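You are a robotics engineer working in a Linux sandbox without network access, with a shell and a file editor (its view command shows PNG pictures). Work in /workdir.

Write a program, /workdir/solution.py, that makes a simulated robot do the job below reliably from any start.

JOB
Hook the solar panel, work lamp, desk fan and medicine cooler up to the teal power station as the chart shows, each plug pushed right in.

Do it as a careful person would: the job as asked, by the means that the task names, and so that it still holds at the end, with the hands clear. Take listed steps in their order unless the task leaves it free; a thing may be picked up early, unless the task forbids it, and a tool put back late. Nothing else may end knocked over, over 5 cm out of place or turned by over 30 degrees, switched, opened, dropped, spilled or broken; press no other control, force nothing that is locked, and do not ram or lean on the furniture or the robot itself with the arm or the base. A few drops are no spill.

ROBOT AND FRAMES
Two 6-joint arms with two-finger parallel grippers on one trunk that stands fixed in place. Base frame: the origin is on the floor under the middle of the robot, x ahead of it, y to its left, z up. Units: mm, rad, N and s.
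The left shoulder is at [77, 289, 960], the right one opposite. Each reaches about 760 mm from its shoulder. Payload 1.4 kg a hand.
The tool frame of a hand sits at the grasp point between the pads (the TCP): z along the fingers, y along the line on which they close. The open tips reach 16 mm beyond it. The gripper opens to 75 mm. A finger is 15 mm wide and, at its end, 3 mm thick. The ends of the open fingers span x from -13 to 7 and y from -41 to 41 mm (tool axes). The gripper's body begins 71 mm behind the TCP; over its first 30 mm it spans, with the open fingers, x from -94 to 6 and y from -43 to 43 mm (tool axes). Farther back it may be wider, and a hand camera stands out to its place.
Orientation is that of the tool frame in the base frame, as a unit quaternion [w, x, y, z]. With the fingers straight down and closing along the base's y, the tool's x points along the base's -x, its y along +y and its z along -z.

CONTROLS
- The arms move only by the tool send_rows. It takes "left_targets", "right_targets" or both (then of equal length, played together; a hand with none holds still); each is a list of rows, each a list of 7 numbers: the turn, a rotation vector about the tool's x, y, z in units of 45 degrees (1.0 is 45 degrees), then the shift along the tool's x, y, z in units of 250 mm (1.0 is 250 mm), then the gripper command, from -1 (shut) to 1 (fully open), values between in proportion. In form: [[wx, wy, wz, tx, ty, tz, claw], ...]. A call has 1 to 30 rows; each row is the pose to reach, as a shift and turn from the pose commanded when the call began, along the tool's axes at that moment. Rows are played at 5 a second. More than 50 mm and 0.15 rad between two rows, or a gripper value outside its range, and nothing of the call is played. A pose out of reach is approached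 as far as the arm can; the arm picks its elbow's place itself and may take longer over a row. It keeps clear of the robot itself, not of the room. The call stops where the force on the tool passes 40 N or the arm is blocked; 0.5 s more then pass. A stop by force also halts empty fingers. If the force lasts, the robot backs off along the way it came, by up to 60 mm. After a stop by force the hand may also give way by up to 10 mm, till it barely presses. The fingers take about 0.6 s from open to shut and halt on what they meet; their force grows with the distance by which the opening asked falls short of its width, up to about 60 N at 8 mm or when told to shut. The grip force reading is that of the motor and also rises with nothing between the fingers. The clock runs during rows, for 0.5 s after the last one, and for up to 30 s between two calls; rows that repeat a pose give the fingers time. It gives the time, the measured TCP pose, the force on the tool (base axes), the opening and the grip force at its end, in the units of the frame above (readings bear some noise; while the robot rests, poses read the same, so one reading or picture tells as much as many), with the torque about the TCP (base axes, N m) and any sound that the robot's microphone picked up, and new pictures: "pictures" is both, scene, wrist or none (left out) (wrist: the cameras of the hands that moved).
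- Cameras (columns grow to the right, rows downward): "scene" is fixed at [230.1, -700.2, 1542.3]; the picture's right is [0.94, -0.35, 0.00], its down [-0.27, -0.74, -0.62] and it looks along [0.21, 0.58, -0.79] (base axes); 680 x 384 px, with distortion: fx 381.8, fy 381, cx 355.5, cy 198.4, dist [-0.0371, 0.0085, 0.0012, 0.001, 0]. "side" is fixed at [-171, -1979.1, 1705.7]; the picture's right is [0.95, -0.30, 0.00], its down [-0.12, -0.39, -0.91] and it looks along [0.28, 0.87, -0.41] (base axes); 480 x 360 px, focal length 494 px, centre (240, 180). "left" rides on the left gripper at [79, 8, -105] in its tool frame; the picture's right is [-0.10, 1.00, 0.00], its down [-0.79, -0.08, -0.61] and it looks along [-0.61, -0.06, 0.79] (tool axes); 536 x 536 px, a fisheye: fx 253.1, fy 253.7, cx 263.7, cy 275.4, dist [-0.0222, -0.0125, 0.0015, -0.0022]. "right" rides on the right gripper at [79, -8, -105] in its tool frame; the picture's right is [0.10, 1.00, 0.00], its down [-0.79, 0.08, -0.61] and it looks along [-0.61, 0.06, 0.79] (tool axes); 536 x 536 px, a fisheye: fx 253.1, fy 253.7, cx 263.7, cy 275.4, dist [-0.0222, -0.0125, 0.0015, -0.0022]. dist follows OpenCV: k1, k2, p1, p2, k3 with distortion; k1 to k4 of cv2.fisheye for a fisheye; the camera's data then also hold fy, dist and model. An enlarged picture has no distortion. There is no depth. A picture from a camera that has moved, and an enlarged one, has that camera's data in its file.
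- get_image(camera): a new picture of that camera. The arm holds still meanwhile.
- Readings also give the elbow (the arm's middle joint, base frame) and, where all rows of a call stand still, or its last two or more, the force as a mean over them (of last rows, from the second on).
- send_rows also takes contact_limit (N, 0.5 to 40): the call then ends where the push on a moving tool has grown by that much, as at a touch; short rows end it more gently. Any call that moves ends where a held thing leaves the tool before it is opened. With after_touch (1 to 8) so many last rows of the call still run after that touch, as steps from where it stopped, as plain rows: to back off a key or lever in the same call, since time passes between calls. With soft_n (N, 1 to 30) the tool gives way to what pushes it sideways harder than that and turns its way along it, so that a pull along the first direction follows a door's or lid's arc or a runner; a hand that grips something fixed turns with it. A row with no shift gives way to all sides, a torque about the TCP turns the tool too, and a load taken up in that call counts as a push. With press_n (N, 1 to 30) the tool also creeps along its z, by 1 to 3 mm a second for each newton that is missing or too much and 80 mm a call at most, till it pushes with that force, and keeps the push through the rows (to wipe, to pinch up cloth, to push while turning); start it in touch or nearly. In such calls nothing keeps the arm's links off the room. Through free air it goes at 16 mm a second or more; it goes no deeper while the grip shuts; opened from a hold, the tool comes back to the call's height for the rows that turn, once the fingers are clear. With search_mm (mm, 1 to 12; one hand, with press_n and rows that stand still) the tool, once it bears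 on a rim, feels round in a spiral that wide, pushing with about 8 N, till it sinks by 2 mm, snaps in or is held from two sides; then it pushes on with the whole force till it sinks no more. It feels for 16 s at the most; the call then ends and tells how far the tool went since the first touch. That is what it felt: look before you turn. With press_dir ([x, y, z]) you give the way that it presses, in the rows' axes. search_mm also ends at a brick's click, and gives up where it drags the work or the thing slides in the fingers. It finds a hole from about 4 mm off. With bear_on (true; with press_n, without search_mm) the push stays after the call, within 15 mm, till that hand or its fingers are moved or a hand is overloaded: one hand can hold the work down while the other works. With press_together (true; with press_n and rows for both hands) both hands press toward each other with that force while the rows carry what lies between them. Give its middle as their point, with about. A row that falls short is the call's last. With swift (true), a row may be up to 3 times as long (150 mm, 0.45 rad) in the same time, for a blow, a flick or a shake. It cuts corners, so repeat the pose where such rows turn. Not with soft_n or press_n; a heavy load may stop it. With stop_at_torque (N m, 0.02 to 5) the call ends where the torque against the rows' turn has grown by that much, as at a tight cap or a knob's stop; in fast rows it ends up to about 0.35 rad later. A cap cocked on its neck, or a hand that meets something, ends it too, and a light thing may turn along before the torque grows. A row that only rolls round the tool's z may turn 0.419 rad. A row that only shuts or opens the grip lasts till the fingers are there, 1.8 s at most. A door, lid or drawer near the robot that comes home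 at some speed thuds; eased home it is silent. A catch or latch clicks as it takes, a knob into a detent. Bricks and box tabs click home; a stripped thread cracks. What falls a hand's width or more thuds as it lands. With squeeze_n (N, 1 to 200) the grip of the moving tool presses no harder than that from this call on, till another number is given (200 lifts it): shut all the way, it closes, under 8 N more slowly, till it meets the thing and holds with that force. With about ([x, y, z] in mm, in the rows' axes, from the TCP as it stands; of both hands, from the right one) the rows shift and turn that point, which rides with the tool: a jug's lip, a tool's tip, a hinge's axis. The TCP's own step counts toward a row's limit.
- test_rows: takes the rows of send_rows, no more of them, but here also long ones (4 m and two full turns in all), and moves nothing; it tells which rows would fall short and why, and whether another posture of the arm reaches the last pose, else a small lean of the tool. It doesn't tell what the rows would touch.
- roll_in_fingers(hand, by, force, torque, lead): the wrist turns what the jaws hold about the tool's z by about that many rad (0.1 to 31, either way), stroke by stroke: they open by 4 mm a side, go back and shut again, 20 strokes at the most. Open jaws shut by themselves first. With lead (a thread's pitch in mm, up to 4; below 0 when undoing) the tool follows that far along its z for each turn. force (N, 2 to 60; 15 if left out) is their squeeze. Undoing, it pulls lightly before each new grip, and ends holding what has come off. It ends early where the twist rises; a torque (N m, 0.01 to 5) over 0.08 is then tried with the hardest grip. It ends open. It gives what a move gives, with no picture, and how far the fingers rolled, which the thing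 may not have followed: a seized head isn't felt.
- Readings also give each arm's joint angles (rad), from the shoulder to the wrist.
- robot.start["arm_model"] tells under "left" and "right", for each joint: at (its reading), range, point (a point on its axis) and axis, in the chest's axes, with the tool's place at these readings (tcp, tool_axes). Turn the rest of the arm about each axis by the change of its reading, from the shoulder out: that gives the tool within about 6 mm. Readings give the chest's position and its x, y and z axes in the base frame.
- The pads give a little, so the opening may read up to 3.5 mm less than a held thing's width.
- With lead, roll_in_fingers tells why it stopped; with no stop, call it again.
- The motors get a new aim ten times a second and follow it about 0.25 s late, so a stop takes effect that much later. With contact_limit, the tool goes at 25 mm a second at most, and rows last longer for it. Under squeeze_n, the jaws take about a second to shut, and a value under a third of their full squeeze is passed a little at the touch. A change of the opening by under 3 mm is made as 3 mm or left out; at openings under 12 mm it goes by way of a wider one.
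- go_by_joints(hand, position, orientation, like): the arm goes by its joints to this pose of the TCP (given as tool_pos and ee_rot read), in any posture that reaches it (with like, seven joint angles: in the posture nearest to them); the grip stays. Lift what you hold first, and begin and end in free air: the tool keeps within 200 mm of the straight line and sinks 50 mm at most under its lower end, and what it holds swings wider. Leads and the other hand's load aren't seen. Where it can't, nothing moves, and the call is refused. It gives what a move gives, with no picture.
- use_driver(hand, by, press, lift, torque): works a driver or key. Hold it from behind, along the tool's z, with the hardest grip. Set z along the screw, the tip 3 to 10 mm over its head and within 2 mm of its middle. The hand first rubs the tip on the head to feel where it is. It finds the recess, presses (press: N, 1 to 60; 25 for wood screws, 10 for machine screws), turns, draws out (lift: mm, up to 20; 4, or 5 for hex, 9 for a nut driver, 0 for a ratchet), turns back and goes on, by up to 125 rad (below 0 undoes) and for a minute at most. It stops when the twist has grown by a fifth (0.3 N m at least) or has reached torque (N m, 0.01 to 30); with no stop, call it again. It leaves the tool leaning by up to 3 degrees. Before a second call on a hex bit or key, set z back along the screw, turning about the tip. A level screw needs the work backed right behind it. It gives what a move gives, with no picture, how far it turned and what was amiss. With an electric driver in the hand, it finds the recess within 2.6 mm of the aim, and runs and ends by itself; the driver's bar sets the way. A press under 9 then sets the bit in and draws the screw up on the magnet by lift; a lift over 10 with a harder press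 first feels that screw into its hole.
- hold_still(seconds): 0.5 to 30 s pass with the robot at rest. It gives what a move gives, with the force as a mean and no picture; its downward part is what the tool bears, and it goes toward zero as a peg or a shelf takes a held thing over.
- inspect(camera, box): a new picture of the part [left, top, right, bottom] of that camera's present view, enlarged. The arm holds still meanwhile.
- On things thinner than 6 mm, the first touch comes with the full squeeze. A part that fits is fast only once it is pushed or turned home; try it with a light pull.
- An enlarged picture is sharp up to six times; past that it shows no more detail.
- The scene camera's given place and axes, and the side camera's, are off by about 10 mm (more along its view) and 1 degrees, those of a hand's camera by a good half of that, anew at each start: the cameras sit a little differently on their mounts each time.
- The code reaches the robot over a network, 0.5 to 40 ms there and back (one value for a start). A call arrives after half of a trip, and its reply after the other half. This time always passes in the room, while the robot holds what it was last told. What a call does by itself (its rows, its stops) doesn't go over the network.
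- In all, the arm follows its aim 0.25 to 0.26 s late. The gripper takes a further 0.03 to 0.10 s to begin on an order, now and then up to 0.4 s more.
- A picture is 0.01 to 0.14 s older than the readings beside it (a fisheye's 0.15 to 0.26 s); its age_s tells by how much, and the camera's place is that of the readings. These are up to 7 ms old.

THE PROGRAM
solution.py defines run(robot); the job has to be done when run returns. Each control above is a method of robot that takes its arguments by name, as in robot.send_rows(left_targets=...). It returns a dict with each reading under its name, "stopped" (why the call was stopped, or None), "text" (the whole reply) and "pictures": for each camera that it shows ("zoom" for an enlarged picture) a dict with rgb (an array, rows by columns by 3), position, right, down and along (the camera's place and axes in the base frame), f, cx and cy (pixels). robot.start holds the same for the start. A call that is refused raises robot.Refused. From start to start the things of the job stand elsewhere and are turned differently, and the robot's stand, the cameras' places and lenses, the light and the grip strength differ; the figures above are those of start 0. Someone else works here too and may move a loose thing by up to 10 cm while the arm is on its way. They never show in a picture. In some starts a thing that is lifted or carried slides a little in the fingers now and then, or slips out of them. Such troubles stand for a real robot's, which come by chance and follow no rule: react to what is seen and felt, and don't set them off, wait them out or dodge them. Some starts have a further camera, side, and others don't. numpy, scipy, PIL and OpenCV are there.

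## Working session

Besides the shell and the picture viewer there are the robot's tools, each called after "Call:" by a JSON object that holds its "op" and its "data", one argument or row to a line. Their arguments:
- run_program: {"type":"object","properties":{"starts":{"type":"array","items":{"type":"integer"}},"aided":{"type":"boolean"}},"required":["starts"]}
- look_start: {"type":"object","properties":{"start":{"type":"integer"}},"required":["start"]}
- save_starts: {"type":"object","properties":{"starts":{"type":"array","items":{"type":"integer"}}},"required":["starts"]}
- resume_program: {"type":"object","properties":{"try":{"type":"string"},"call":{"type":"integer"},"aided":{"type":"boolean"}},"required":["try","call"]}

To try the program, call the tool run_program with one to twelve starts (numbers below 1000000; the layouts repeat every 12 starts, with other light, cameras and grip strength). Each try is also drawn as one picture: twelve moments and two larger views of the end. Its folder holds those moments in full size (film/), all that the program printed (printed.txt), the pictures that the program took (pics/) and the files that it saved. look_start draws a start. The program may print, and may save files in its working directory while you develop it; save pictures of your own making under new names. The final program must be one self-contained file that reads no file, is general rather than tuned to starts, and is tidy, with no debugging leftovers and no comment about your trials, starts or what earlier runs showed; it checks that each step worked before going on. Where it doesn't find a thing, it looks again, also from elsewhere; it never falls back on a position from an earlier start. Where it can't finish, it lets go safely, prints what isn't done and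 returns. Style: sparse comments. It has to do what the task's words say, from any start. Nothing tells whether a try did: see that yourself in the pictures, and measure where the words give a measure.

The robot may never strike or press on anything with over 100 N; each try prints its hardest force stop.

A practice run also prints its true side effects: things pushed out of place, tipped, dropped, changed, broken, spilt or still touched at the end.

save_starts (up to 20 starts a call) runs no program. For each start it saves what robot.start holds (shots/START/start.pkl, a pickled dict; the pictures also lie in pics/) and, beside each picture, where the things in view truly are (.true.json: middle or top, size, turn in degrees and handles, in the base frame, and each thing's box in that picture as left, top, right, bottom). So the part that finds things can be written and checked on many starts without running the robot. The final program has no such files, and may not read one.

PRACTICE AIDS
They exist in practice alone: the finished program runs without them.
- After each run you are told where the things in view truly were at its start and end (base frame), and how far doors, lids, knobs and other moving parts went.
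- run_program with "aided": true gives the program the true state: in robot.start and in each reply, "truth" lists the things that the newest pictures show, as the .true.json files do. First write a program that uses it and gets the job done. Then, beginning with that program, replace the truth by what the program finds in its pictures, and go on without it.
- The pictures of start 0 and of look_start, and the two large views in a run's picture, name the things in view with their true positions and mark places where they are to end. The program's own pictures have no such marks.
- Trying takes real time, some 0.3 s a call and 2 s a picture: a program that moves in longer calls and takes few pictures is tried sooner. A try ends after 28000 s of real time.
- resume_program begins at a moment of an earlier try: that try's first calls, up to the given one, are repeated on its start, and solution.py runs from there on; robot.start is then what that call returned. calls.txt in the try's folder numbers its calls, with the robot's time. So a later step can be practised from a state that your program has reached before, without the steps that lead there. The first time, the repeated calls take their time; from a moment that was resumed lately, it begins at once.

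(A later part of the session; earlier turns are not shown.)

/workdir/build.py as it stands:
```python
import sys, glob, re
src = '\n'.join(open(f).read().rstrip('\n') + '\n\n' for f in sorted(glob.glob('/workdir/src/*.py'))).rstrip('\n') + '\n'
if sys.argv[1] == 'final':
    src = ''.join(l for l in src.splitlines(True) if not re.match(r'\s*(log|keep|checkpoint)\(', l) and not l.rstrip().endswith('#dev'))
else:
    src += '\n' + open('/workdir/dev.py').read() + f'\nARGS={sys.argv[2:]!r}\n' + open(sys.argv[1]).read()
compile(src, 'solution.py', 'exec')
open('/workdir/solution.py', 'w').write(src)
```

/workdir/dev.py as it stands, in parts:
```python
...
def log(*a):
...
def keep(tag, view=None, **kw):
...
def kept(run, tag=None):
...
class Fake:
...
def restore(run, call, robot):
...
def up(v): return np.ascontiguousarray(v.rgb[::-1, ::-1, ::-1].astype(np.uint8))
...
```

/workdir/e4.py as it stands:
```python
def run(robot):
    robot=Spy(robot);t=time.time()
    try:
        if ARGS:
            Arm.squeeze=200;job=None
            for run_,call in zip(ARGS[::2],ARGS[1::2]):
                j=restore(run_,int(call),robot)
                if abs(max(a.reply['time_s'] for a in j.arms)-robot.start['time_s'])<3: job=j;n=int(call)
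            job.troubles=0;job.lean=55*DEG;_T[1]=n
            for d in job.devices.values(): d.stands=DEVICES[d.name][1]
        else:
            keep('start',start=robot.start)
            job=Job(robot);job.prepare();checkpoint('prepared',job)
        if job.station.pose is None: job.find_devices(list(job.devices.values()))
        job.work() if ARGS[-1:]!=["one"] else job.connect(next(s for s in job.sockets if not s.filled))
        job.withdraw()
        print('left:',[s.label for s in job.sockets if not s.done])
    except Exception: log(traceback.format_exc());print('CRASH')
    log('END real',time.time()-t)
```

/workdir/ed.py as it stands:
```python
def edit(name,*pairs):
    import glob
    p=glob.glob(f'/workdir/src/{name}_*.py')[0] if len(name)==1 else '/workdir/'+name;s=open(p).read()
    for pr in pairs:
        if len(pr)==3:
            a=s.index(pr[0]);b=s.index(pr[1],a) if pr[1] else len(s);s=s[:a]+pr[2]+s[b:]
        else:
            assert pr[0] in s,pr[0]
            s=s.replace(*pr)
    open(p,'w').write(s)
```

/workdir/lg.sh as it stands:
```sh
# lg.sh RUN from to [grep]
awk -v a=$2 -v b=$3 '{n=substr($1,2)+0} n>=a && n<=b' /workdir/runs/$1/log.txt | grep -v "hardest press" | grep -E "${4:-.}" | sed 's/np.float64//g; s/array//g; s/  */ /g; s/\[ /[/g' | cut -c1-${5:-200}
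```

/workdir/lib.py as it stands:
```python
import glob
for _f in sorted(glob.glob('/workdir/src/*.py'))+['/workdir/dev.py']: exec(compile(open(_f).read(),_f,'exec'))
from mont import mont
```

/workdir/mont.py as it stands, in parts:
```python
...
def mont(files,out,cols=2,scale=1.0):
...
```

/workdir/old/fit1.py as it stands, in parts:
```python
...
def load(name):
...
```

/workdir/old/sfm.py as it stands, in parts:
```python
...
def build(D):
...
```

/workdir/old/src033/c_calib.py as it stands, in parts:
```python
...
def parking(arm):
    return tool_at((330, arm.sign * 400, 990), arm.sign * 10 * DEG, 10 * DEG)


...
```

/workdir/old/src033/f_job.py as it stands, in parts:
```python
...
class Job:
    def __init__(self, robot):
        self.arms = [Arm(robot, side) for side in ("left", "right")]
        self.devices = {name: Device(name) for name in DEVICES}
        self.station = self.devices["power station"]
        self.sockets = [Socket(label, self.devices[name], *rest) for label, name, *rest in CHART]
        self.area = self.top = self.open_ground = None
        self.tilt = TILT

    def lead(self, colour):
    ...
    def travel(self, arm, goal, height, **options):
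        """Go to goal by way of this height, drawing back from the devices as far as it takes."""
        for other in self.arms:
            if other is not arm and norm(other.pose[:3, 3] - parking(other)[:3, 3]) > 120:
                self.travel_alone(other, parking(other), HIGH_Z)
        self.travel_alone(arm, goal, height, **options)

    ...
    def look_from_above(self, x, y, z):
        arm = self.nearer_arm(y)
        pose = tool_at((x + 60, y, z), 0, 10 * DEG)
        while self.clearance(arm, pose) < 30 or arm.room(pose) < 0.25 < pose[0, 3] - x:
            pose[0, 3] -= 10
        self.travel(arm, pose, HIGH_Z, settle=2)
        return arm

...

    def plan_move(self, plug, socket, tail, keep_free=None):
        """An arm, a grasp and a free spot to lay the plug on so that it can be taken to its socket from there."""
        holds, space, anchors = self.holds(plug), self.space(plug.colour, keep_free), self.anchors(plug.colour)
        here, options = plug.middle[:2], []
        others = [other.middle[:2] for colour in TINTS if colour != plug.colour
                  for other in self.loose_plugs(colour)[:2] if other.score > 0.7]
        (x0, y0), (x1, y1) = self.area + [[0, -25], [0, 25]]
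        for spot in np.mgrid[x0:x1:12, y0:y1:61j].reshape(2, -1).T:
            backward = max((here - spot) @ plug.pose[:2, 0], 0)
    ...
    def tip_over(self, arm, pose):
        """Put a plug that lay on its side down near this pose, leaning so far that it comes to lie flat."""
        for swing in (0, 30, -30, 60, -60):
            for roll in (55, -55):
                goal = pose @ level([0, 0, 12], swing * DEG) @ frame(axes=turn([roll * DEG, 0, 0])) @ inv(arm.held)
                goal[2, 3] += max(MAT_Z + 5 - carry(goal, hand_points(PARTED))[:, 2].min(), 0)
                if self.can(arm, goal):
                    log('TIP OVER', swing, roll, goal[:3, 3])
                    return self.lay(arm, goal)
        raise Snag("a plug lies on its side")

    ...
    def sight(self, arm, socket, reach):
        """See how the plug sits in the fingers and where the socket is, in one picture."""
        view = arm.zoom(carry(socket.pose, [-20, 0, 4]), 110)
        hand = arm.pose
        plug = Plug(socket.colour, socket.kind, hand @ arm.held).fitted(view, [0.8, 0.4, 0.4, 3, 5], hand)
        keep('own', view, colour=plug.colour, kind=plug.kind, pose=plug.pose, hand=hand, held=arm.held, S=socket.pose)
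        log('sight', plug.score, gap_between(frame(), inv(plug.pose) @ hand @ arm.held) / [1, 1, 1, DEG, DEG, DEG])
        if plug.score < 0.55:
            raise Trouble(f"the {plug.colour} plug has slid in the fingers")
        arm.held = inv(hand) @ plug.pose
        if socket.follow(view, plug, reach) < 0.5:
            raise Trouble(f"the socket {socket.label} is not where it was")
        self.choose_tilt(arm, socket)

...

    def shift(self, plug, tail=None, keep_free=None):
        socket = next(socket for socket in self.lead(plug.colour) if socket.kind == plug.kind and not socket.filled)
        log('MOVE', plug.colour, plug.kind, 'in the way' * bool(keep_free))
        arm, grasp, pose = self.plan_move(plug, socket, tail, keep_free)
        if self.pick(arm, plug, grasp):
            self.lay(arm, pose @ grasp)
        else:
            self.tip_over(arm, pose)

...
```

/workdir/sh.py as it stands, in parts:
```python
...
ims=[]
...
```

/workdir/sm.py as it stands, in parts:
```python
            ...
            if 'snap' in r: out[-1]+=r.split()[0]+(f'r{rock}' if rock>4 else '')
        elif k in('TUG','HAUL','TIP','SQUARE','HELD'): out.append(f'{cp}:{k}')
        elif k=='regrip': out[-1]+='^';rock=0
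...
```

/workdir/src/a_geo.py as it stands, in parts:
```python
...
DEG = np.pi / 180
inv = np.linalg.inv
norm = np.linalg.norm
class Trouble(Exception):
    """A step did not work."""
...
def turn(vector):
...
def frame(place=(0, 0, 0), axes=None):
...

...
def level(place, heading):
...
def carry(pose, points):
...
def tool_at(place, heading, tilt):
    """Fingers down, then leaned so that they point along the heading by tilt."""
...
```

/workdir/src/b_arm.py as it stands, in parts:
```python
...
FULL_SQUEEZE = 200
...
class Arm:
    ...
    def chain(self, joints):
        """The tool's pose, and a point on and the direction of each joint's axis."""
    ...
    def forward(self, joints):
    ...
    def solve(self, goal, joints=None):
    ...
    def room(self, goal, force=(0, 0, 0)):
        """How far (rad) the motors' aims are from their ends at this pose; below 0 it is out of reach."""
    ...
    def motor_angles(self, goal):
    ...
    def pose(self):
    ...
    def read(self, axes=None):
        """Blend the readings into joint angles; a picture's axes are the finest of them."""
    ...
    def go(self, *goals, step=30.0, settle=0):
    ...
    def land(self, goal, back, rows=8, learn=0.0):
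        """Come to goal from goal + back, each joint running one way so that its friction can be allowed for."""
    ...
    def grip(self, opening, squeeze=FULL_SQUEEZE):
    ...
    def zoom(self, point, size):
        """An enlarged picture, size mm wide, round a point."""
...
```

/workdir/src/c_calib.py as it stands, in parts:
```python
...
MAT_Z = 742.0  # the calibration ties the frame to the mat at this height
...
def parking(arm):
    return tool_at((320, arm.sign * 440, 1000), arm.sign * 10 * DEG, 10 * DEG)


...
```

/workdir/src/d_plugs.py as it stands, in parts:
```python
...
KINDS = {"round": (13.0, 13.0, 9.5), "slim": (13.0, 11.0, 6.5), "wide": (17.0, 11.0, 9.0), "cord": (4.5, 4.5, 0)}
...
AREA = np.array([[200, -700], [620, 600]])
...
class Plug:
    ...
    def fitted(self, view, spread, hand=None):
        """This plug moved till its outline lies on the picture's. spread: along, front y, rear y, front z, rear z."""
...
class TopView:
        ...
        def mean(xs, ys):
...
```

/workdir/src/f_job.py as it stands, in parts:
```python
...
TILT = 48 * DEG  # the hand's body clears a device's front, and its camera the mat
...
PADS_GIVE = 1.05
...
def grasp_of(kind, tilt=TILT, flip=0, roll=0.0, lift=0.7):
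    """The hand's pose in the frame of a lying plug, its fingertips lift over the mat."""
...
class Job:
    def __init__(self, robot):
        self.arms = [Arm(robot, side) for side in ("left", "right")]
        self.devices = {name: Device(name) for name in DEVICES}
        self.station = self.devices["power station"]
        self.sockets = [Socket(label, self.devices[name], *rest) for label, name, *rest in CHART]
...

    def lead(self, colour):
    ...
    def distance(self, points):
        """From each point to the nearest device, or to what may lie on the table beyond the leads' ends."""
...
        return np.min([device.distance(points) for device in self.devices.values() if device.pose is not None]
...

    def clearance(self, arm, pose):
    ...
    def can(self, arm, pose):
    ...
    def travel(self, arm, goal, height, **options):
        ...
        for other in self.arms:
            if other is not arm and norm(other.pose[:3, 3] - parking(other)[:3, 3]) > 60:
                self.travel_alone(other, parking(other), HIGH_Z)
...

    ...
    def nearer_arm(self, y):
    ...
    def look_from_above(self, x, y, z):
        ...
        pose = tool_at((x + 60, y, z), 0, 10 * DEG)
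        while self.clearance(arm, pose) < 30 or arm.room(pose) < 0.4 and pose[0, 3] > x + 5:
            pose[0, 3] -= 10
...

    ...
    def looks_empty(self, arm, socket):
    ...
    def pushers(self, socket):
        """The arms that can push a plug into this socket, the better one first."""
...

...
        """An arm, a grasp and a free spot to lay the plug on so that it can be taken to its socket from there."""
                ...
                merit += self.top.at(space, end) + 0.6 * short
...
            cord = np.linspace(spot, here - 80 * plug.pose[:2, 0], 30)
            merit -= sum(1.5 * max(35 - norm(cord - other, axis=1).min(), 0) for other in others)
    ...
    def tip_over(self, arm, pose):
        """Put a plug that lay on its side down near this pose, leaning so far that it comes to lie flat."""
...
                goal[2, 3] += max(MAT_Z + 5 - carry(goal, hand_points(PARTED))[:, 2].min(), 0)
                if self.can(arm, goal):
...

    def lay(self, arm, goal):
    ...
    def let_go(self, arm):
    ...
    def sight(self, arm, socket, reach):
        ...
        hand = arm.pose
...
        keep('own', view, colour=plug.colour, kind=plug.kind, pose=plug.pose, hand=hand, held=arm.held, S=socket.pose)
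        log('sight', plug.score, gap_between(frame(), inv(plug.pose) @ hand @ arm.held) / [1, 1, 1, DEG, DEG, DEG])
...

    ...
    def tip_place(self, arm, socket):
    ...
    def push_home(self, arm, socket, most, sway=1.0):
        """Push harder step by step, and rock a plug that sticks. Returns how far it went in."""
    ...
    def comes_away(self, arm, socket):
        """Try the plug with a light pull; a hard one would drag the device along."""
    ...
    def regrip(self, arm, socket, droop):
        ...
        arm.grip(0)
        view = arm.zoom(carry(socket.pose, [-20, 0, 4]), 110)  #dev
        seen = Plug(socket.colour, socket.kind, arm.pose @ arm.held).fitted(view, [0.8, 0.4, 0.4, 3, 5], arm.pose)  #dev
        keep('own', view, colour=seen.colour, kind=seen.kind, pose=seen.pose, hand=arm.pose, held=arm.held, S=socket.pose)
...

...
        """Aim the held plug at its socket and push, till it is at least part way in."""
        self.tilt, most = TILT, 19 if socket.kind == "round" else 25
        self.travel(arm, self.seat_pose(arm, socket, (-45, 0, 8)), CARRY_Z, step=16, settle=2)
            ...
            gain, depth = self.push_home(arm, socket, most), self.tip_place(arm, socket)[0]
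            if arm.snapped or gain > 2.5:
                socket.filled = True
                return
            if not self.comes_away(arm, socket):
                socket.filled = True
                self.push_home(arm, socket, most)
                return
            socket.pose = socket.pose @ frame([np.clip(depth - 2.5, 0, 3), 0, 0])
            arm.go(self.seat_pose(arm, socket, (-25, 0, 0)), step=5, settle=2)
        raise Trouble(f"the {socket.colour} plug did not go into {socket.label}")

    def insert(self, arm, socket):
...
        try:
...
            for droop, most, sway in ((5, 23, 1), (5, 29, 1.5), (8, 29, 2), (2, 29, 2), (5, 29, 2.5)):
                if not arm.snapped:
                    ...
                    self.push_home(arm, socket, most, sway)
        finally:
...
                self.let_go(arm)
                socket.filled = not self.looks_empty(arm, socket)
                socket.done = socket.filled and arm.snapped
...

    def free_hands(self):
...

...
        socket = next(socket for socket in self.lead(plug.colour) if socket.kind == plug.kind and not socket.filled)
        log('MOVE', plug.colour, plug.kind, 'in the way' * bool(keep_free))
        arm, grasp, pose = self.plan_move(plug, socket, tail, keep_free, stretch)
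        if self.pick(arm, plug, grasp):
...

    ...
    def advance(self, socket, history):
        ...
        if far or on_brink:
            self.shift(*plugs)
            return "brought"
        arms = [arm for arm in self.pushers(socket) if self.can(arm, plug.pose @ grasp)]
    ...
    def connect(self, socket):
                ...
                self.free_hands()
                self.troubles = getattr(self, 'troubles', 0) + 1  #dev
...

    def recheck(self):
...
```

```bash
cd /workdir && cat > p1.py <<'EOF'
from ed import edit
edit('f',
("""        plug = Plug(socket.colour, socket.kind, hand @ arm.held).fitted(view, [0.8, 0.4, 0.4, 3, 5], hand)
""","""        known = Plug(socket.colour, socket.kind, hand @ arm.held)
        steady, slid = (known.fitted(view, [0.8, 0.4, 0.4, *play], hand) for play in ((1, 1), (3, 5)))
        plug = slid if slid.score > steady.score + 0.04 else steady
"""),
("""    def insert(self, arm, socket):
        self.tilt, most""","""    def enter(self, arm, socket):
        \"\"\"Aim the held plug at its socket and push, till it is at least part way in.\"\"\"
        self.tilt, most"""),
("""            if arm.snapped or gain > 2.5:
                break
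            if not self.comes_away(arm, socket):
                socket.filled = True
                self.push_home(arm, socket, most)
                break
""","""            if arm.snapped or gain > 2.5:
                socket.filled = True
                return
            if not self.comes_away(arm, socket):
                socket.filled = True
                self.push_home(arm, socket, most)
                return
"""),
("""        else:
            raise Trouble(f"the {socket.colour} plug did not go into {socket.label}")
        socket.filled = True
        try:
""","""        raise Trouble(f"the {socket.colour} plug did not go into {socket.label}")

    def insert(self, arm, socket):
        taken_at = arm.pose
        try:
            self.enter(arm, socket)
"""),
("""        finally:
            self.let_go(arm)
            socket.filled = not self.looks_empty(arm, socket)
            socket.done = socket.filled and arm.snapped
""","""        finally:
            if socket.filled:
                self.let_go(arm)
                socket.filled = not self.looks_empty(arm, socket)
                socket.done = socket.filled and arm.snapped
            elif arm.held is not None:  # back the way it came, so that the cord does not kink
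                arm.go(frame(-35 * socket.pose[:3, 0]) @ arm.pose, step=8)
                self.lay(arm, frame([0, 0, 1]) @ taken_at)
"""),
("parking(other)[:3, 3]) > 120","parking(other)[:3, 3]) > 60"),
("arm.room(pose) < 0.25 < pose[0, 3] - x:","arm.room(pose) < 0.4 and pose[0, 3] > x + 5:"),
("""        return np.min([device.distance(points) for device in self.devices.values() if device.pose is not None]
                      + [np.full(points.shape[:-1], 200)], 0)
""","""        \"\"\"From each point to the nearest device, or to what may lie on the table beyond the leads' ends.\"\"\"
        inside = np.ptp(self.area[:, 1]) / 2 + 95 - np.abs(points[:, 1] - self.area[:, 1].mean())
        return np.min([device.distance(points) for device in self.devices.values() if device.pose is not None]
                      + [np.maximum(inside, points[:, 2] - MAT_Z - 45)], 0)
"""),
("self.area = self.top = self.open_ground = None\n        self.tilt = TILT\n","self.area, self.top, self.open_ground = AREA, None, None\n        self.tilt, self.lean = TILT, 55 * DEG\n"),
("""        for swing in (0, 30, -30, 60, -60):
            for roll in (55, -55):
                goal = pose @ level([0, 0, 12], swing * DEG) @ frame(axes=turn([roll * DEG, 0, 0])) @ inv(arm.held)
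""","""        self.lean = -self.lean  # the cord's twist lets it tip one way only
        for roll in (self.lean, -self.lean):
            for swing in (0, 30, -30, 60, -60, 90, -90):
                goal = pose @ level([0, 0, 12], swing * DEG) @ frame(axes=turn([roll, 0, 0])) @ inv(arm.held)
"""),
("def plan_move(self, plug, socket, tail, keep_free=None):","def plan_move(self, plug, socket, tail, keep_free, stretch):"),
("""            cord = np.linspace(spot, here - 80""","""            merit += 0.3 * stretch * norm(spot - end)
            cord = np.linspace(spot, here - 80"""),
("def shift(self, plug, tail=None, keep_free=None):","def shift(self, plug, tail=None, keep_free=None, stretch=False):"),
("self.plan_move(plug, socket, tail, keep_free)","self.plan_move(plug, socket, tail, keep_free, stretch)"),
("""            self.shift(*plugs)
            return "moved\"""","""            self.shift(*plugs, stretch=awkward and not missing)
            return "moved\""""))
edit('c',("tool_at((330, arm.sign * 400, 990)","tool_at((320, arm.sign * 440, 1000)"))
edit('e4.py',("job.troubles=0;","job.troubles=0;job.lean=55*DEG;"))
EOF
python3 p1.py; python3 build.py e4.py 033_start47 686 033_start47 564 one; grep -h "TIP OVER" runs/033_start47/log.txt | head -12; python3 - <<'EOF'
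from lib import *
with open('runs/033_start47/keep.pkl','rb') as f: st=pickle.load(f)['start']
j=restore('033_start47',62,Fake(st))
for a in j.arms: print(a.solve(parking(a)),a.room(parking(a)),a.solve(tool_at((330,a.sign*400,990),a.sign*10*DEG,10*DEG)))
EOF
```

```text
[704 1411s] TIP OVER 0 55 [ 375.28 -528.59 772.02]
[756 1512s] TIP OVER 0 55 [ 363.83 -551.38 771.73]
[805 1615s] TIP OVER 0 55 [ 340.63 -574.26 771.2 ]
[854 1716s] TIP OVER 0 55 [ 378.59 -545.31 771.2 ]
[905 1820s] TIP OVER 0 55 [ 353.05 -572.11 771.17]
[1036 2073s] TIP OVER 0 55 [ 329.61 -469.23 771.21]
[1081 2159s] TIP OVER 0 55 [ 329.55 -471.39 771.17]
[1127 2248s] TIP OVER 0 55 [ 326.8 -482.78 772.02]
[1174 2340s] TIP OVER 0 55 [ 329.51 -483.45 771.22]
[1221 2431s] TIP OVER 0 55 [ 316.96 -468.85 771.21]
[1267 2520s] TIP OVER 0 55 [ 365.57 -428.84 771.19]
[-0.48  0.1   1.63  1.25  1.52 -0.3 ] 0.20899120842094865 [-0.35  0.07  1.7   1.2   1.54 -0.17]
[-0.48  0.1   1.63  1.25  1.52 -0.3 ] 0.32736215569740224 [-0.35  0.07  1.7   1.2   1.54 -0.17]
```

Call:
{"op": "resume_program", "data": {
  "try": "033_start47",
  "call": 686
}}

```text
start 47: the program ran to its end; ended at 1477 s after 57 calls; force stops 0; side effects: none; picture: runs/034_start47/film.png
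truly, at the start (base frame, mm): yellow lead middle [316.0, -352.0, 744.0]; yellow round plug middle [346.0, -166.0, 748.0], turned -9.0 degrees; yellow round plug middle [286.0, -539.0, 748.0], turned 171.0 degrees; white lead middle [395.0, -331.0, 744.0]; white slim plug middle [405.0, -144.0, 747.0], turned -3.0 degrees; white wide plug middle [384.0, -520.0, 747.0], turned 177.0 degrees; blue lead middle [367.0, 90.0, 744.0]; blue wide plug middle [371.0, 279.0, 747.0], turned -1.0 degrees; blue slim plug middle [362.0, -98.0, 747.0], turned 179.0 degrees; red lead middle [329.0, 97.0, 744.0]; red round plug middle [327.0, 286.0, 748.0], turned 0.0 degrees; red round plug middle [330.0, -92.0, 748.0], turned -180.0 degrees; desk fan middle [520.0, -310.0, 827.0], turned -90.0 degrees; solar panel middle [567.0, 205.0, 883.0], turned -89.0 degrees; teal power station middle [530.0, -125.0, 819.0], turned -90.0 degrees; medicine cooler middle [556.0, -454.0, 804.0], turned -95.0 degrees
truly, at the end (base frame, mm): yellow lead middle [370.0, 91.0, 759.0]; yellow round plug middle [466.0, 173.0, 780.0], turned -89.0 degrees; yellow round plug middle [451.0, -50.0, 780.0], turned -91.0 degrees; white lead middle [357.0, 19.0, 760.0]; white slim plug middle [449.0, 53.0, 780.0], turned -90.0 degrees; white wide plug middle [450.0, -100.0, 780.0], turned -90.0 degrees; blue lead middle [370.0, -244.0, 763.0]; blue wide plug middle [366.0, -94.0, 747.0], turned -10.0 degrees; blue slim plug middle [449.0, -310.0, 780.0], turned -90.0 degrees; red lead middle [386.0, -284.0, 759.0]; red round plug middle [450.0, -200.0, 780.0], turned -89.0 degrees; red round plug middle [458.0, -425.0, 780.0], turned -95.0 degrees; medicine cooler middle [557.0, -454.0, 804.0],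 turned -95.0 degrees; desk fan middle [520.0, -310.0, 827.0], turned -90.0 degrees; gauze box middle [360.0, -685.0, 759.0], turned 3.0 degrees; solar panel middle [567.0, 205.0, 883.0], turned -89.0 degrees
left: ['USB 2']
```

```bash
cd /workdir && python3 sm.py 034; grep -h "TIP OVER" runs/034_start47/log.txt | head
```

```text
034_start47 686:FAN5V/R 686:SQUARE 686:SQUARE 686:SQUARE.19r5 END 1477s 3min
```

```bash
cd /workdir
python3 build.py e4.py 033_start47 708 one
```

```text
(no output)
```

Call:
{"op": "resume_program", "data": {
  "try": "033_start47",
  "call": 708
}}

```text
start 47: the program ran to its end; ended at 2070 s after 306 calls; force stops 0; side effects: none; picture: runs/035_start47/film.png
truly, at the start (base frame, mm): yellow lead middle [316.0, -352.0, 744.0]; yellow round plug middle [346.0, -166.0, 748.0], turned -9.0 degrees; yellow round plug middle [286.0, -539.0, 748.0], turned 171.0 degrees; white lead middle [395.0, -331.0, 744.0]; white slim plug middle [405.0, -144.0, 747.0], turned -3.0 degrees; white wide plug middle [384.0, -520.0, 747.0], turned 177.0 degrees; blue lead middle [367.0, 90.0, 744.0]; blue wide plug middle [371.0, 279.0, 747.0], turned -1.0 degrees; blue slim plug middle [362.0, -98.0, 747.0], turned 179.0 degrees; red lead middle [329.0, 97.0, 744.0]; red round plug middle [327.0, 286.0, 748.0], turned 0.0 degrees; red round plug middle [330.0, -92.0, 748.0], turned -180.0 degrees; desk fan middle [520.0, -310.0, 827.0], turned -90.0 degrees; solar panel middle [567.0, 205.0, 883.0], turned -89.0 degrees; teal power station middle [530.0, -125.0, 819.0], turned -90.0 degrees; medicine cooler middle [556.0, -454.0, 804.0], turned -95.0 degrees
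truly, at the end (base frame, mm): yellow lead middle [370.0, 91.0, 759.0]; yellow round plug middle [466.0, 173.0, 780.0], turned -89.0 degrees; yellow round plug middle [451.0, -50.0, 780.0], turned -91.0 degrees; white lead middle [357.0, 19.0, 760.0]; white slim plug middle [449.0, 53.0, 780.0], turned -90.0 degrees; white wide plug middle [450.0, -100.0, 780.0], turned -90.0 degrees; blue lead middle [417.0, -455.0, 747.0]; blue wide plug middle [380.0, -276.0, 747.0], turned 30.0 degrees; blue slim plug middle [413.0, -575.0, 749.0], turned -162.0 degrees; red lead middle [381.0, -283.0, 760.0]; red round plug middle [450.0, -200.0, 780.0], turned -89.0 degrees; red round plug middle [458.0, -425.0, 780.0], turned -95.0 degrees; medicine cooler middle [557.0, -454.0, 804.0], turned -95.0 degrees; desk fan middle [520.0, -310.0, 827.0], turned -90.0 degrees; gauze box middle [360.0, -685.0, 759.0], turned 3.0 degrees; solar panel middle [567.0, 205.0, 883.0], turned -89.0 degrees
left: ['FAN 5 V', 'USB 2']
```

```bash
cd /workdir && python3 sm.py 035; grep -h "TIP OVER" runs/035_start47/log.txt | head;  python3 sh.py 035_start47 plug 8 0.4
```

```text
035_start47 708:FAN5V/R 735:mv-b 735:TIP 757:FAN5V/R 784:mv-b 784:TIP 808:FAN5V/R 836:mv-b 836:TIP 859:FAN5V/R 886:mv-b 886:TIP 909:FAN5V/R 936:mv-b 936:TIP 961:FAN5V/R 989:mv-b 989:TIP END 2070s 10min
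[753 1511s] TIP OVER 60 -0.96 [ 371.78 -574.41 771.74]
[803 1616s] TIP OVER -90 0.96 [ 400.2 -565.08 771.17]
[854 1725s] TIP OVER 90 -0.96 [ 377.33 -579.61 771.21]
[905 1834s] TIP OVER -30 0.96 [ 383.49 -564.58 772.02]
[956 1941s] TIP OVER 90 -0.96 [ 374.98 -583.2 771.18]
[1008 2052s] TIP OVER -30 0.96 [ 383.63 -564.68 772.02]
```

```bash
cd /workdir && python3 - <<'EOF'
from lib import *
ims=[]
for k in kept('035_start47','plug'):
    if k['pose'][1,3]<-420:
        im=up(k['view']);cv2.putText(im,str(k['call']),(5,25),0,0.9,(255,0,255),2);ims.append(im)
mont(ims[::2],'v/a.png',6,0.45)
EOF
grep -h " grip " runs/035_start47/log.txt | awk '{printf "%s ",$4}'
```

```text
10.0 10.0 10.0 10.4 10.0 10.0 10.0 10.4 10.0 10.0 10.0 10.0 
```

View /workdir/v/a.png

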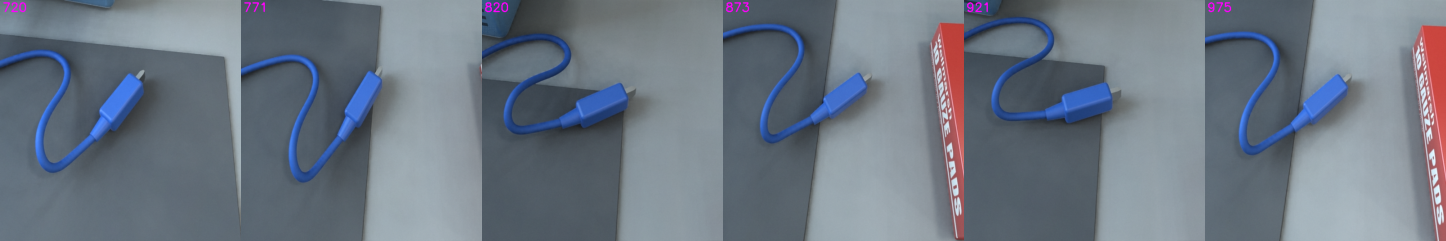

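```bash
cd /workdir && cat > p1.py <<'EOF'
from ed import edit
edit('f',
("""            merit += 0.3 * stretch * norm(spot - end)
""","""            if stretch and anchors:
                merit += norm(spot - end)
"""),
("stretch=awkward and not missing)","stretch=awkward)"),
("while not socket.filled and len(history) < 12:","while not socket.filled and len(history) < 12 and history.count(\"on its side\") < 4:"))
EOF
python3 p1.py; python3 build.py e4.py 033_start47 995 one
```

```text
(no output)
```

Call:
{"op": "resume_program", "data": {
  "try": "033_start47",
  "call": 995
}}

```text
start 47: the program ran to its end; ended at 2490 s after 290 calls; force stops 0; side effects: none; picture: runs/036_start47/film.png
truly, at the start (base frame, mm): yellow lead middle [316.0, -352.0, 744.0]; yellow round plug middle [346.0, -166.0, 748.0], turned -9.0 degrees; yellow round plug middle [286.0, -539.0, 748.0], turned 171.0 degrees; white lead middle [395.0, -331.0, 744.0]; white slim plug middle [405.0, -144.0, 747.0], turned -3.0 degrees; white wide plug middle [384.0, -520.0, 747.0], turned 177.0 degrees; blue lead middle [367.0, 90.0, 744.0]; blue wide plug middle [371.0, 279.0, 747.0], turned -1.0 degrees; blue slim plug middle [362.0, -98.0, 747.0], turned 179.0 degrees; red lead middle [329.0, 97.0, 744.0]; red round plug middle [327.0, 286.0, 748.0], turned 0.0 degrees; red round plug middle [330.0, -92.0, 748.0], turned -180.0 degrees; desk fan middle [520.0, -310.0, 827.0], turned -90.0 degrees; solar panel middle [567.0, 205.0, 883.0], turned -89.0 degrees; teal power station middle [530.0, -125.0, 819.0], turned -90.0 degrees; medicine cooler middle [556.0, -454.0, 804.0], turned -95.0 degrees
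truly, at the end (base frame, mm): yellow lead middle [370.0, 91.0, 759.0]; yellow round plug middle [466.0, 173.0, 780.0], turned -89.0 degrees; yellow round plug middle [451.0, -50.0, 780.0], turned -91.0 degrees; white lead middle [357.0, 19.0, 760.0]; white slim plug middle [449.0, 53.0, 780.0], turned -90.0 degrees; white wide plug middle [450.0, -100.0, 780.0], turned -90.0 degrees; blue lead middle [359.0, -300.0, 755.0]; blue wide plug middle [450.0, -151.0, 780.0], turned -88.0 degrees; blue slim plug middle [318.0, -455.0, 750.0], turned -123.0 degrees; red lead middle [381.0, -282.0, 760.0]; red round plug middle [450.0, -200.0, 779.0], turned -89.0 degrees; red round plug middle [458.0, -425.0, 780.0], turned -95.0 degrees; medicine cooler middle [557.0, -454.0, 804.0], turned -95.0 degrees; desk fan middle [520.0, -310.0, 827.0], turned -90.0 degrees; gauze box middle [359.0, -690.0, 759.0], turned 4.0 degrees; penlight box middle [355.0, -765.0, 757.0], turned 1.0 degrees
left: ['FAN 5 V']
```

```bash
cd /workdir && python3 sm.py 036; grep -h "TIP OVER" runs/036_start47/log.txt | head;  python3 sh.py 036_start47 plug 8 0.4
```

```text
036_start47 995:FAN5V/R 1019:mv-b 1019:TIP 1019:HELD 1041:FAN5V/R (1058 "right hand out of reach, approached as far as the arm can: row ) <<1059 right arm was out of reach>> 1059:FAN5V/R (1078 "right hand out of reach, approached as far as the arm can: row ) <<1079 right arm was out of reach>> 1079:mv-b 1079:SQUARE 1079:SQUARE 1079:SQUARE <<1105 fingers did not close on the blue plug alone>> 1107:FAN5V/R (1127 "right hand out of reach, approached as far as the arm can: row ) <<1128 right arm was out of reach>> (1130 "right hand out of reach, approached as far as the arm can: row ) 1131:FAN5V/R (1149 "right hand out of reach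, approached as far as the arm can: row ) <<1150 right arm was out of reach>> (1152 "right hand out of reach, approached as far as the arm can: row ) 1153:mv-b 1153:SQUARE 1153:SQUARE 1153:SQUARE <<1180 fingers did not close on the blue plug alone>> 1182:FAN5V/R (1200 "right hand out of reach, approached as far as the arm can: row ) <<1201 right arm was out of reach>> (1203 "right hand out of reach, approached as far as the arm can: row ) 1204:FAN5V/R (1224 "right hand out of reach, approached as far as the arm can: row ) <<1225 right arm was out of reach>> (1227 "right hand out of reach, approached as far as the arm can: row ) 1228:mv-b 1228:SQUARE 1228:SQUARE 1228:SQUARE
[1036 2075s] TIP OVER 90 -0.96 [ 325.81 -492.42 771.18]
```

View /workdir/v/a.png

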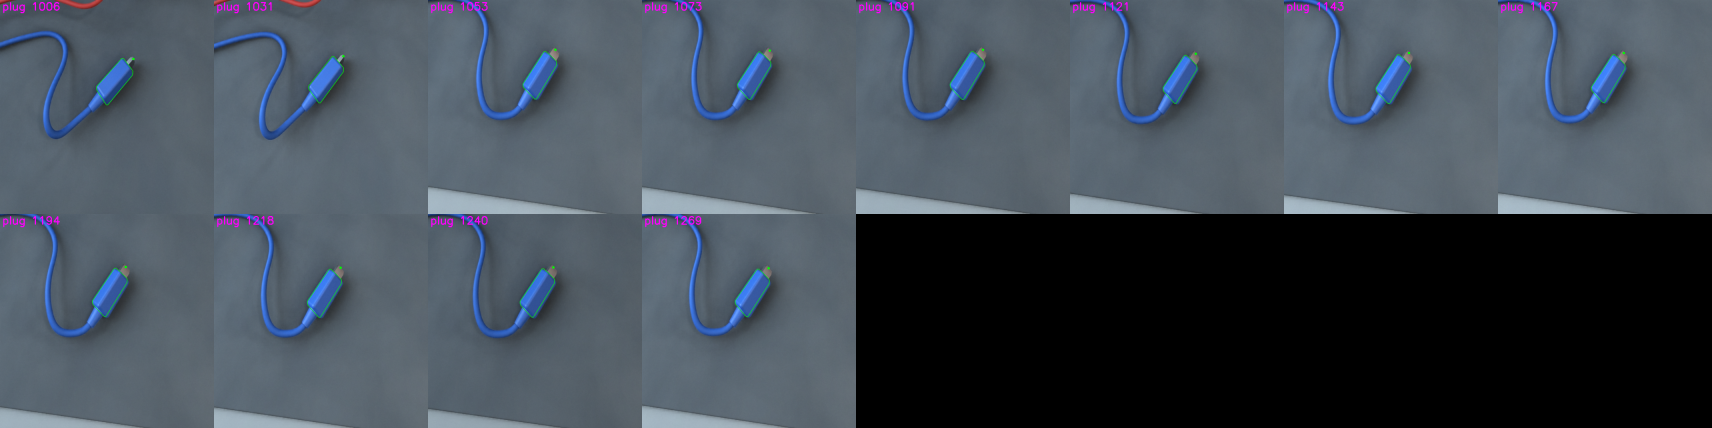

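```bash
cd /workdir && grep -h "REPLY" runs/036_start47/log.txt | head -3 | cut -c1-220; grep -h "out of reach, appr" runs/02[2-8]*/log.txt runs/033*/log.txt | cut -c95-190 | sort | uniq -c | head; python3 - <<'EOF'
from lib import *
with open('runs/033_start47/keep.pkl','rb') as f: st=pickle.load(f)['start']
for c in (1059,1131):
    j=restore('036_start47',c,Fake(st));a=j.arms[1];print(a.joints,a.pose[:3,3],a.chain(a.joints)[1][3:].ravel())
k=kept('036_start47','plug')[2]
for z in (0,18,45,90):
    g=frame([0,0,z])@k['pose']@grasp_of('slim');q=a.motor_angles(g);print(z,q,a.chain(q)[1][3:5].ravel(),a.room(g))
# wrist positions in picks that worked
import re
R=[]
for d in sorted(glob.glob('runs/033_*')):
    run=d[5:]
    with open(d+'/keep.pkl','rb') as f: st=pickle.load(f)['start']
    j=restore(run,62,Fake(st));txt=open(d+'/log.txt').read()
    for k in kept(run,'face')+kept(run,'front'):
        q=k['view'].links;R.append((round(q[2],2),run,k['call']))
print(sorted(R)[-4:])
EOF
```

```text
[1058 2119s] REPLY send_rows ["right hand out of reach, approached as far as the arm can: row 8 (row 8: the arm would meet the robot's body; short by 13.0 mm and 0.0 rad)"]
[1078 2152s] REPLY send_rows ["right hand out of reach, approached as far as the arm can: row 8 (row 8: the arm would meet the robot's body; short by 16.0 mm and 0.0 rad)"]
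[1127 2236s] REPLY send_rows ["right hand out of reach, approached as far as the arm can: row 5 (row 5: the arm would meet the robot's body; short by 5.0 mm and 0.0 rad)"]
      1 (row 2: the arm would meet the robot's body; short by 9.0 mm and 0.017 rad)"]
      1 row 1: the arm would meet the robot's body; short by 6.0 mm and 0.0 rad)"]
      1 row 2: the arm would meet the robot's body; short by 8.0 mm and 0.0 rad)"]
[-0.56 -0.21  2.84 -0.4   1.55 -0.04] [ 309.87 -455.18  841.12] [ 175.83 -373.02 1033.17  245.57 -417.2  1018.62  248.85 -418.47  965.74]
[-0.55  0.15  2.93 -0.85  1.59  0.01] [ 306.1  -452.42  788.92] [ 174.11 -369.01  980.26  244.65 -411.88  965.61  247.13 -414.32  912.72]
0 [-0.57  0.42  2.93 -1.1   1.56 -0.02] [ 174.69 -372.83  949.31  244.18 -417.17  934.04] 0.12240536493051257
18 [-0.57  0.26  2.93 -0.95  1.56 -0.02] [ 174.51 -372.71  967.52  244.   -417.06  952.27] 0.12007124463766905
45 [-0.57  0.04  2.91 -0.71  1.56 -0.02] [ 174.17 -372.5   994.9   243.66 -416.85  979.67] 0.13743565639458888
90 [-0.57 -0.26  2.83 -0.33  1.56 -0.02] [ 173.41 -372.02 1040.5   242.91 -416.37 1025.31] 0.2145000623201585
[(np.float64(2.61), '033_start47', 1056), (np.float64(2.63), '033_start44', 62), (np.float64(2.66), '033_start44', 53), (np.float64(2.67), '033_start47', 60)]
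```

```bash
cd /workdir && cat > p1.py <<'EOF'
from ed import edit
edit('b',
("""        if norm(self.forward(joints)[:3, 3] - goal[:3, 3]) > 0.5:
            return -1.0
""","""        pose, pivots, _ = self.chain(joints)
        if norm(pose[:3, 3] - goal[:3, 3]) > 0.5 or norm(pivots[3, :2] - pivots[0, :2]) < FOLDED:
            return -1.0
"""),
("OPEN = 75.0\n","FOLDED = 148  # nearer than this, the wrist meets the shoulder\nOPEN = 75.0\n"))
edit('f',
("""        for _ in range(3):
            if arm.gap + PADS_GIVE > width + 1:  # gripping anew squares a plug that its cord has tipped
                log('SQUARE', arm.gap)
                for opening, squeeze in ((arm.gap + 4, 4), (0, 4), (0, FULL_SQUEEZE)):
                    arm.grip(opening, squeeze)
""","""        for roll in (0, 0, 20, -20):  # gripping anew squares a plug that its cord has tipped
            if abs(arm.gap + PADS_GIVE - width) < 1 or not roll and arm.gap < width:
                break
            log('SQUARE', roll, arm.gap)
            arm.grip(width + 6)
            if roll:
                arm.land(plug.pose @ frame([0, 0, 3], turn([roll * DEG, 0, 0])) @ grasp, (0, 0, 6), 3)
            arm.grip(0, 4)
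            arm.grip(0)
"""))
EOF
python3 p1.py; python3 - <<'EOF'
from lib import *
for s in (43,44,47,40):
    run=f'033_start{s}'
    with open(f'runs/{run}/keep.pkl','rb') as f: st=pickle.load(f)['start']
    j=restore(run,62,Fake(st));o=[]
    for k in j.sockets:
        a=j.nearer_arm(k.pose[1,3]);g=k.pose@frame([-45-KINDS[k.kind][2],0,8])@grasp_of(k.kind);p=a.chain(a.motor_angles(g))[1];o.append(round(norm(p[3,:2]-p[0,:2])))
    print(s,o,[[a.side[0] for a in j.pushers(k)] for k in j.sockets])
EOF
python3 build.py e4.py 036_start47 1079 one
```

```text
43 [240, 299, 248, 215, 288, 265, 181, 237] [['l'], ['r', 'l'], ['r'], ['r'], ['l', 'r'], ['r', 'l'], ['r'], ['r']]
44 [180, 297, 207, 246, 238, 321, 238, 282] [['l'], ['r', 'l'], ['r'], ['r', 'l'], ['l', 'r'], ['r', 'l'], ['r'], ['r', 'l']]
47 [239, 288, 208, 188, 301, 249, 169, 216] [['l'], ['r', 'l'], ['r'], ['r'], ['l', 'r'], ['r', 'l'], ['r'], ['r']]
40 [252, 299, 208, 266, 236, 341, 235, 302] [['l'], ['l', 'r'], ['r'], ['r', 'l'], ['l'], ['l', 'r'], ['r'], ['r', 'l']]
```

```bash
cd /workdir && cat > p1.py <<'EOF'
from ed import edit
edit('f',
("""            if roll:
                arm.land(plug.pose @ frame([0, 0, 3], turn([roll * DEG, 0, 0])) @ grasp, (0, 0, 6), 3)
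""","""            rolled = plug.pose @ frame([0, 0, 3], turn([roll * DEG, 0, 0])) @ grasp
            if roll and self.can(arm, rolled):
                arm.land(rolled, (0, 0, 6), 3)
"""))
EOF
python3 p1.py; python3 build.py e4.py 036_start47 1079 one
```

```text
(no output)
```

Call:
{"op": "resume_program", "data": {
  "try": "036_start47",
  "call": 1079
}}

```text
start 47: the program ran to its end; ended at 2767 s after 324 calls; force stops 0; side effects: none; picture: runs/037_start47/film.png
truly, at the start (base frame, mm): yellow lead middle [316.0, -352.0, 744.0]; yellow round plug middle [346.0, -166.0, 748.0], turned -9.0 degrees; yellow round plug middle [286.0, -539.0, 748.0], turned 171.0 degrees; white lead middle [395.0, -331.0, 744.0]; white slim plug middle [405.0, -144.0, 747.0], turned -3.0 degrees; white wide plug middle [384.0, -520.0, 747.0], turned 177.0 degrees; blue lead middle [367.0, 90.0, 744.0]; blue wide plug middle [371.0, 279.0, 747.0], turned -1.0 degrees; blue slim plug middle [362.0, -98.0, 747.0], turned 179.0 degrees; red lead middle [329.0, 97.0, 744.0]; red round plug middle [327.0, 286.0, 748.0], turned 0.0 degrees; red round plug middle [330.0, -92.0, 748.0], turned -180.0 degrees; desk fan middle [520.0, -310.0, 827.0], turned -90.0 degrees; solar panel middle [567.0, 205.0, 883.0], turned -89.0 degrees; teal power station middle [530.0, -125.0, 819.0], turned -90.0 degrees; medicine cooler middle [556.0, -454.0, 804.0], turned -95.0 degrees
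truly, at the end (base frame, mm): yellow lead middle [370.0, 91.0, 759.0]; yellow round plug middle [466.0, 173.0, 780.0], turned -89.0 degrees; yellow round plug middle [451.0, -50.0, 780.0], turned -91.0 degrees; white lead middle [357.0, 19.0, 760.0]; white slim plug middle [449.0, 53.0, 780.0], turned -90.0 degrees; white wide plug middle [450.0, -100.0, 780.0], turned -90.0 degrees; blue lead middle [372.0, -297.0, 756.0]; blue wide plug middle [450.0, -151.0, 780.0], turned -88.0 degrees; blue slim plug middle [338.0, -448.0, 749.0], turned -142.0 degrees; red lead middle [383.0, -282.0, 759.0]; red round plug middle [450.0, -200.0, 779.0], turned -89.0 degrees; red round plug middle [458.0, -425.0, 780.0], turned -95.0 degrees; medicine cooler middle [557.0, -454.0, 804.0], turned -95.0 degrees; desk fan middle [520.0, -310.0, 827.0], turned -90.0 degrees; gauze box middle [359.0, -690.0, 759.0], turned 4.0 degrees; solar panel middle [567.0, 205.0, 883.0], turned -89.0 degrees
left: ['FAN 5 V']
```

```bash
cd /workdir && python3 sm.py 037; bash lg.sh 037_start47 1079 1300 "SQUARE|grip|sight" 100 | head -30
```

```text
037_start47 1079:mv-b 1079:SQUARE 1079:SQUARE 1079:SQUARE 1110:FAN5V/R 1110:SQUARE 1110:SQUARE 1110:SQUARE 1110:SQUARE 1148:mv-b 1148:SQUARE 1148:SQUARE 1148:SQUARE 1178:FAN5V/R 1178:SQUARE 1178:SQUARE 1178:SQUARE <<1217 blue plug has turned in the fingers>> 1217:FAN5V/R 1244:mv-b 1244:TIP (1267 'heard: thud']) 1266:mv-b 1266:SQUARE 1266:SQUARE 1266:SQUARE 1266:SQUARE 1266:TIP 1302:FAN5V/R 1329:mv-b 1329:TIP 1351:mv-b 1351:TIP 1373:FAN5V/R END 2767s 12min
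[1096 2186s] SQUARE 0 15.5
[1099 2190s] SQUARE 0 15.9
[1102 2194s] SQUARE 20 15.9
[1106 2201s] grip 12.2 [-1.53 -3.71 2.12]
[1132 2253s] SQUARE 0 15.2
[1135 2257s] SQUARE 0 15.5
[1138 2261s] SQUARE 20 15.9
[1141 2265s] SQUARE -20 15.9
[1145 2272s] grip 10.4 [3.4 -0.88 1.83]
[1164 2310s] SQUARE 0 15.9
[1167 2314s] SQUARE 0 15.9
[1170 2318s] SQUARE 20 15.9
[1174 2325s] grip 12.2 [1.65 -1.16 4.01]
[1200 2377s] SQUARE 0 14.8
[1203 2382s] SQUARE 0 15.5
[1206 2386s] SQUARE 20 15.9
[1210 2393s] grip 11.8 [1.21 -3.72 3.36]
[1212 2399s] sight 0.83 [-1.53 0.4 -2.03 0. 2.85 -2.53]
[1241 2455s] grip 10.0 [-5.81 0.54 -1.64]
[1262 2493s] grip 10.4 [-0.66 0.22 -0.98]
[1284 2538s] SQUARE 0 15.5
[1287 2542s] SQUARE 0 15.5
[1290 2546s] SQUARE 20 15.5
[1294 2552s] SQUARE -20 15.5
[1298 2561s] grip 10.0 [0.55 2.59 0.75]
```

```bash
cd /workdir && cat > p1.py <<'EOF'
from ed import edit
edit('f',
("frame([0, 0, 3], turn([roll * DEG, 0, 0])) @ grasp","frame([-2, 0, 3], turn([roll * DEG, 0, 0])) @ grasp"),
("        view = arm.zoom(carry(socket.pose, [-20, 0, 4]), 110)  #dev\n","    def enter(","        log('regrip', np.array((x, y)), self.tip_place(arm, socket), arm.gap)\n\n"),
("                self.troubles = getattr(self, 'troubles', 0) + 1  #dev\n                assert self.troubles < 12  #dev\n",""))
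edit('sm.py',(",'SQUARE','HELD')",",'SQUARE')"))
EOF
python3 p1.py; python3 build.py e4.py; cp -r src old/src038
```

```text
(no output)
```

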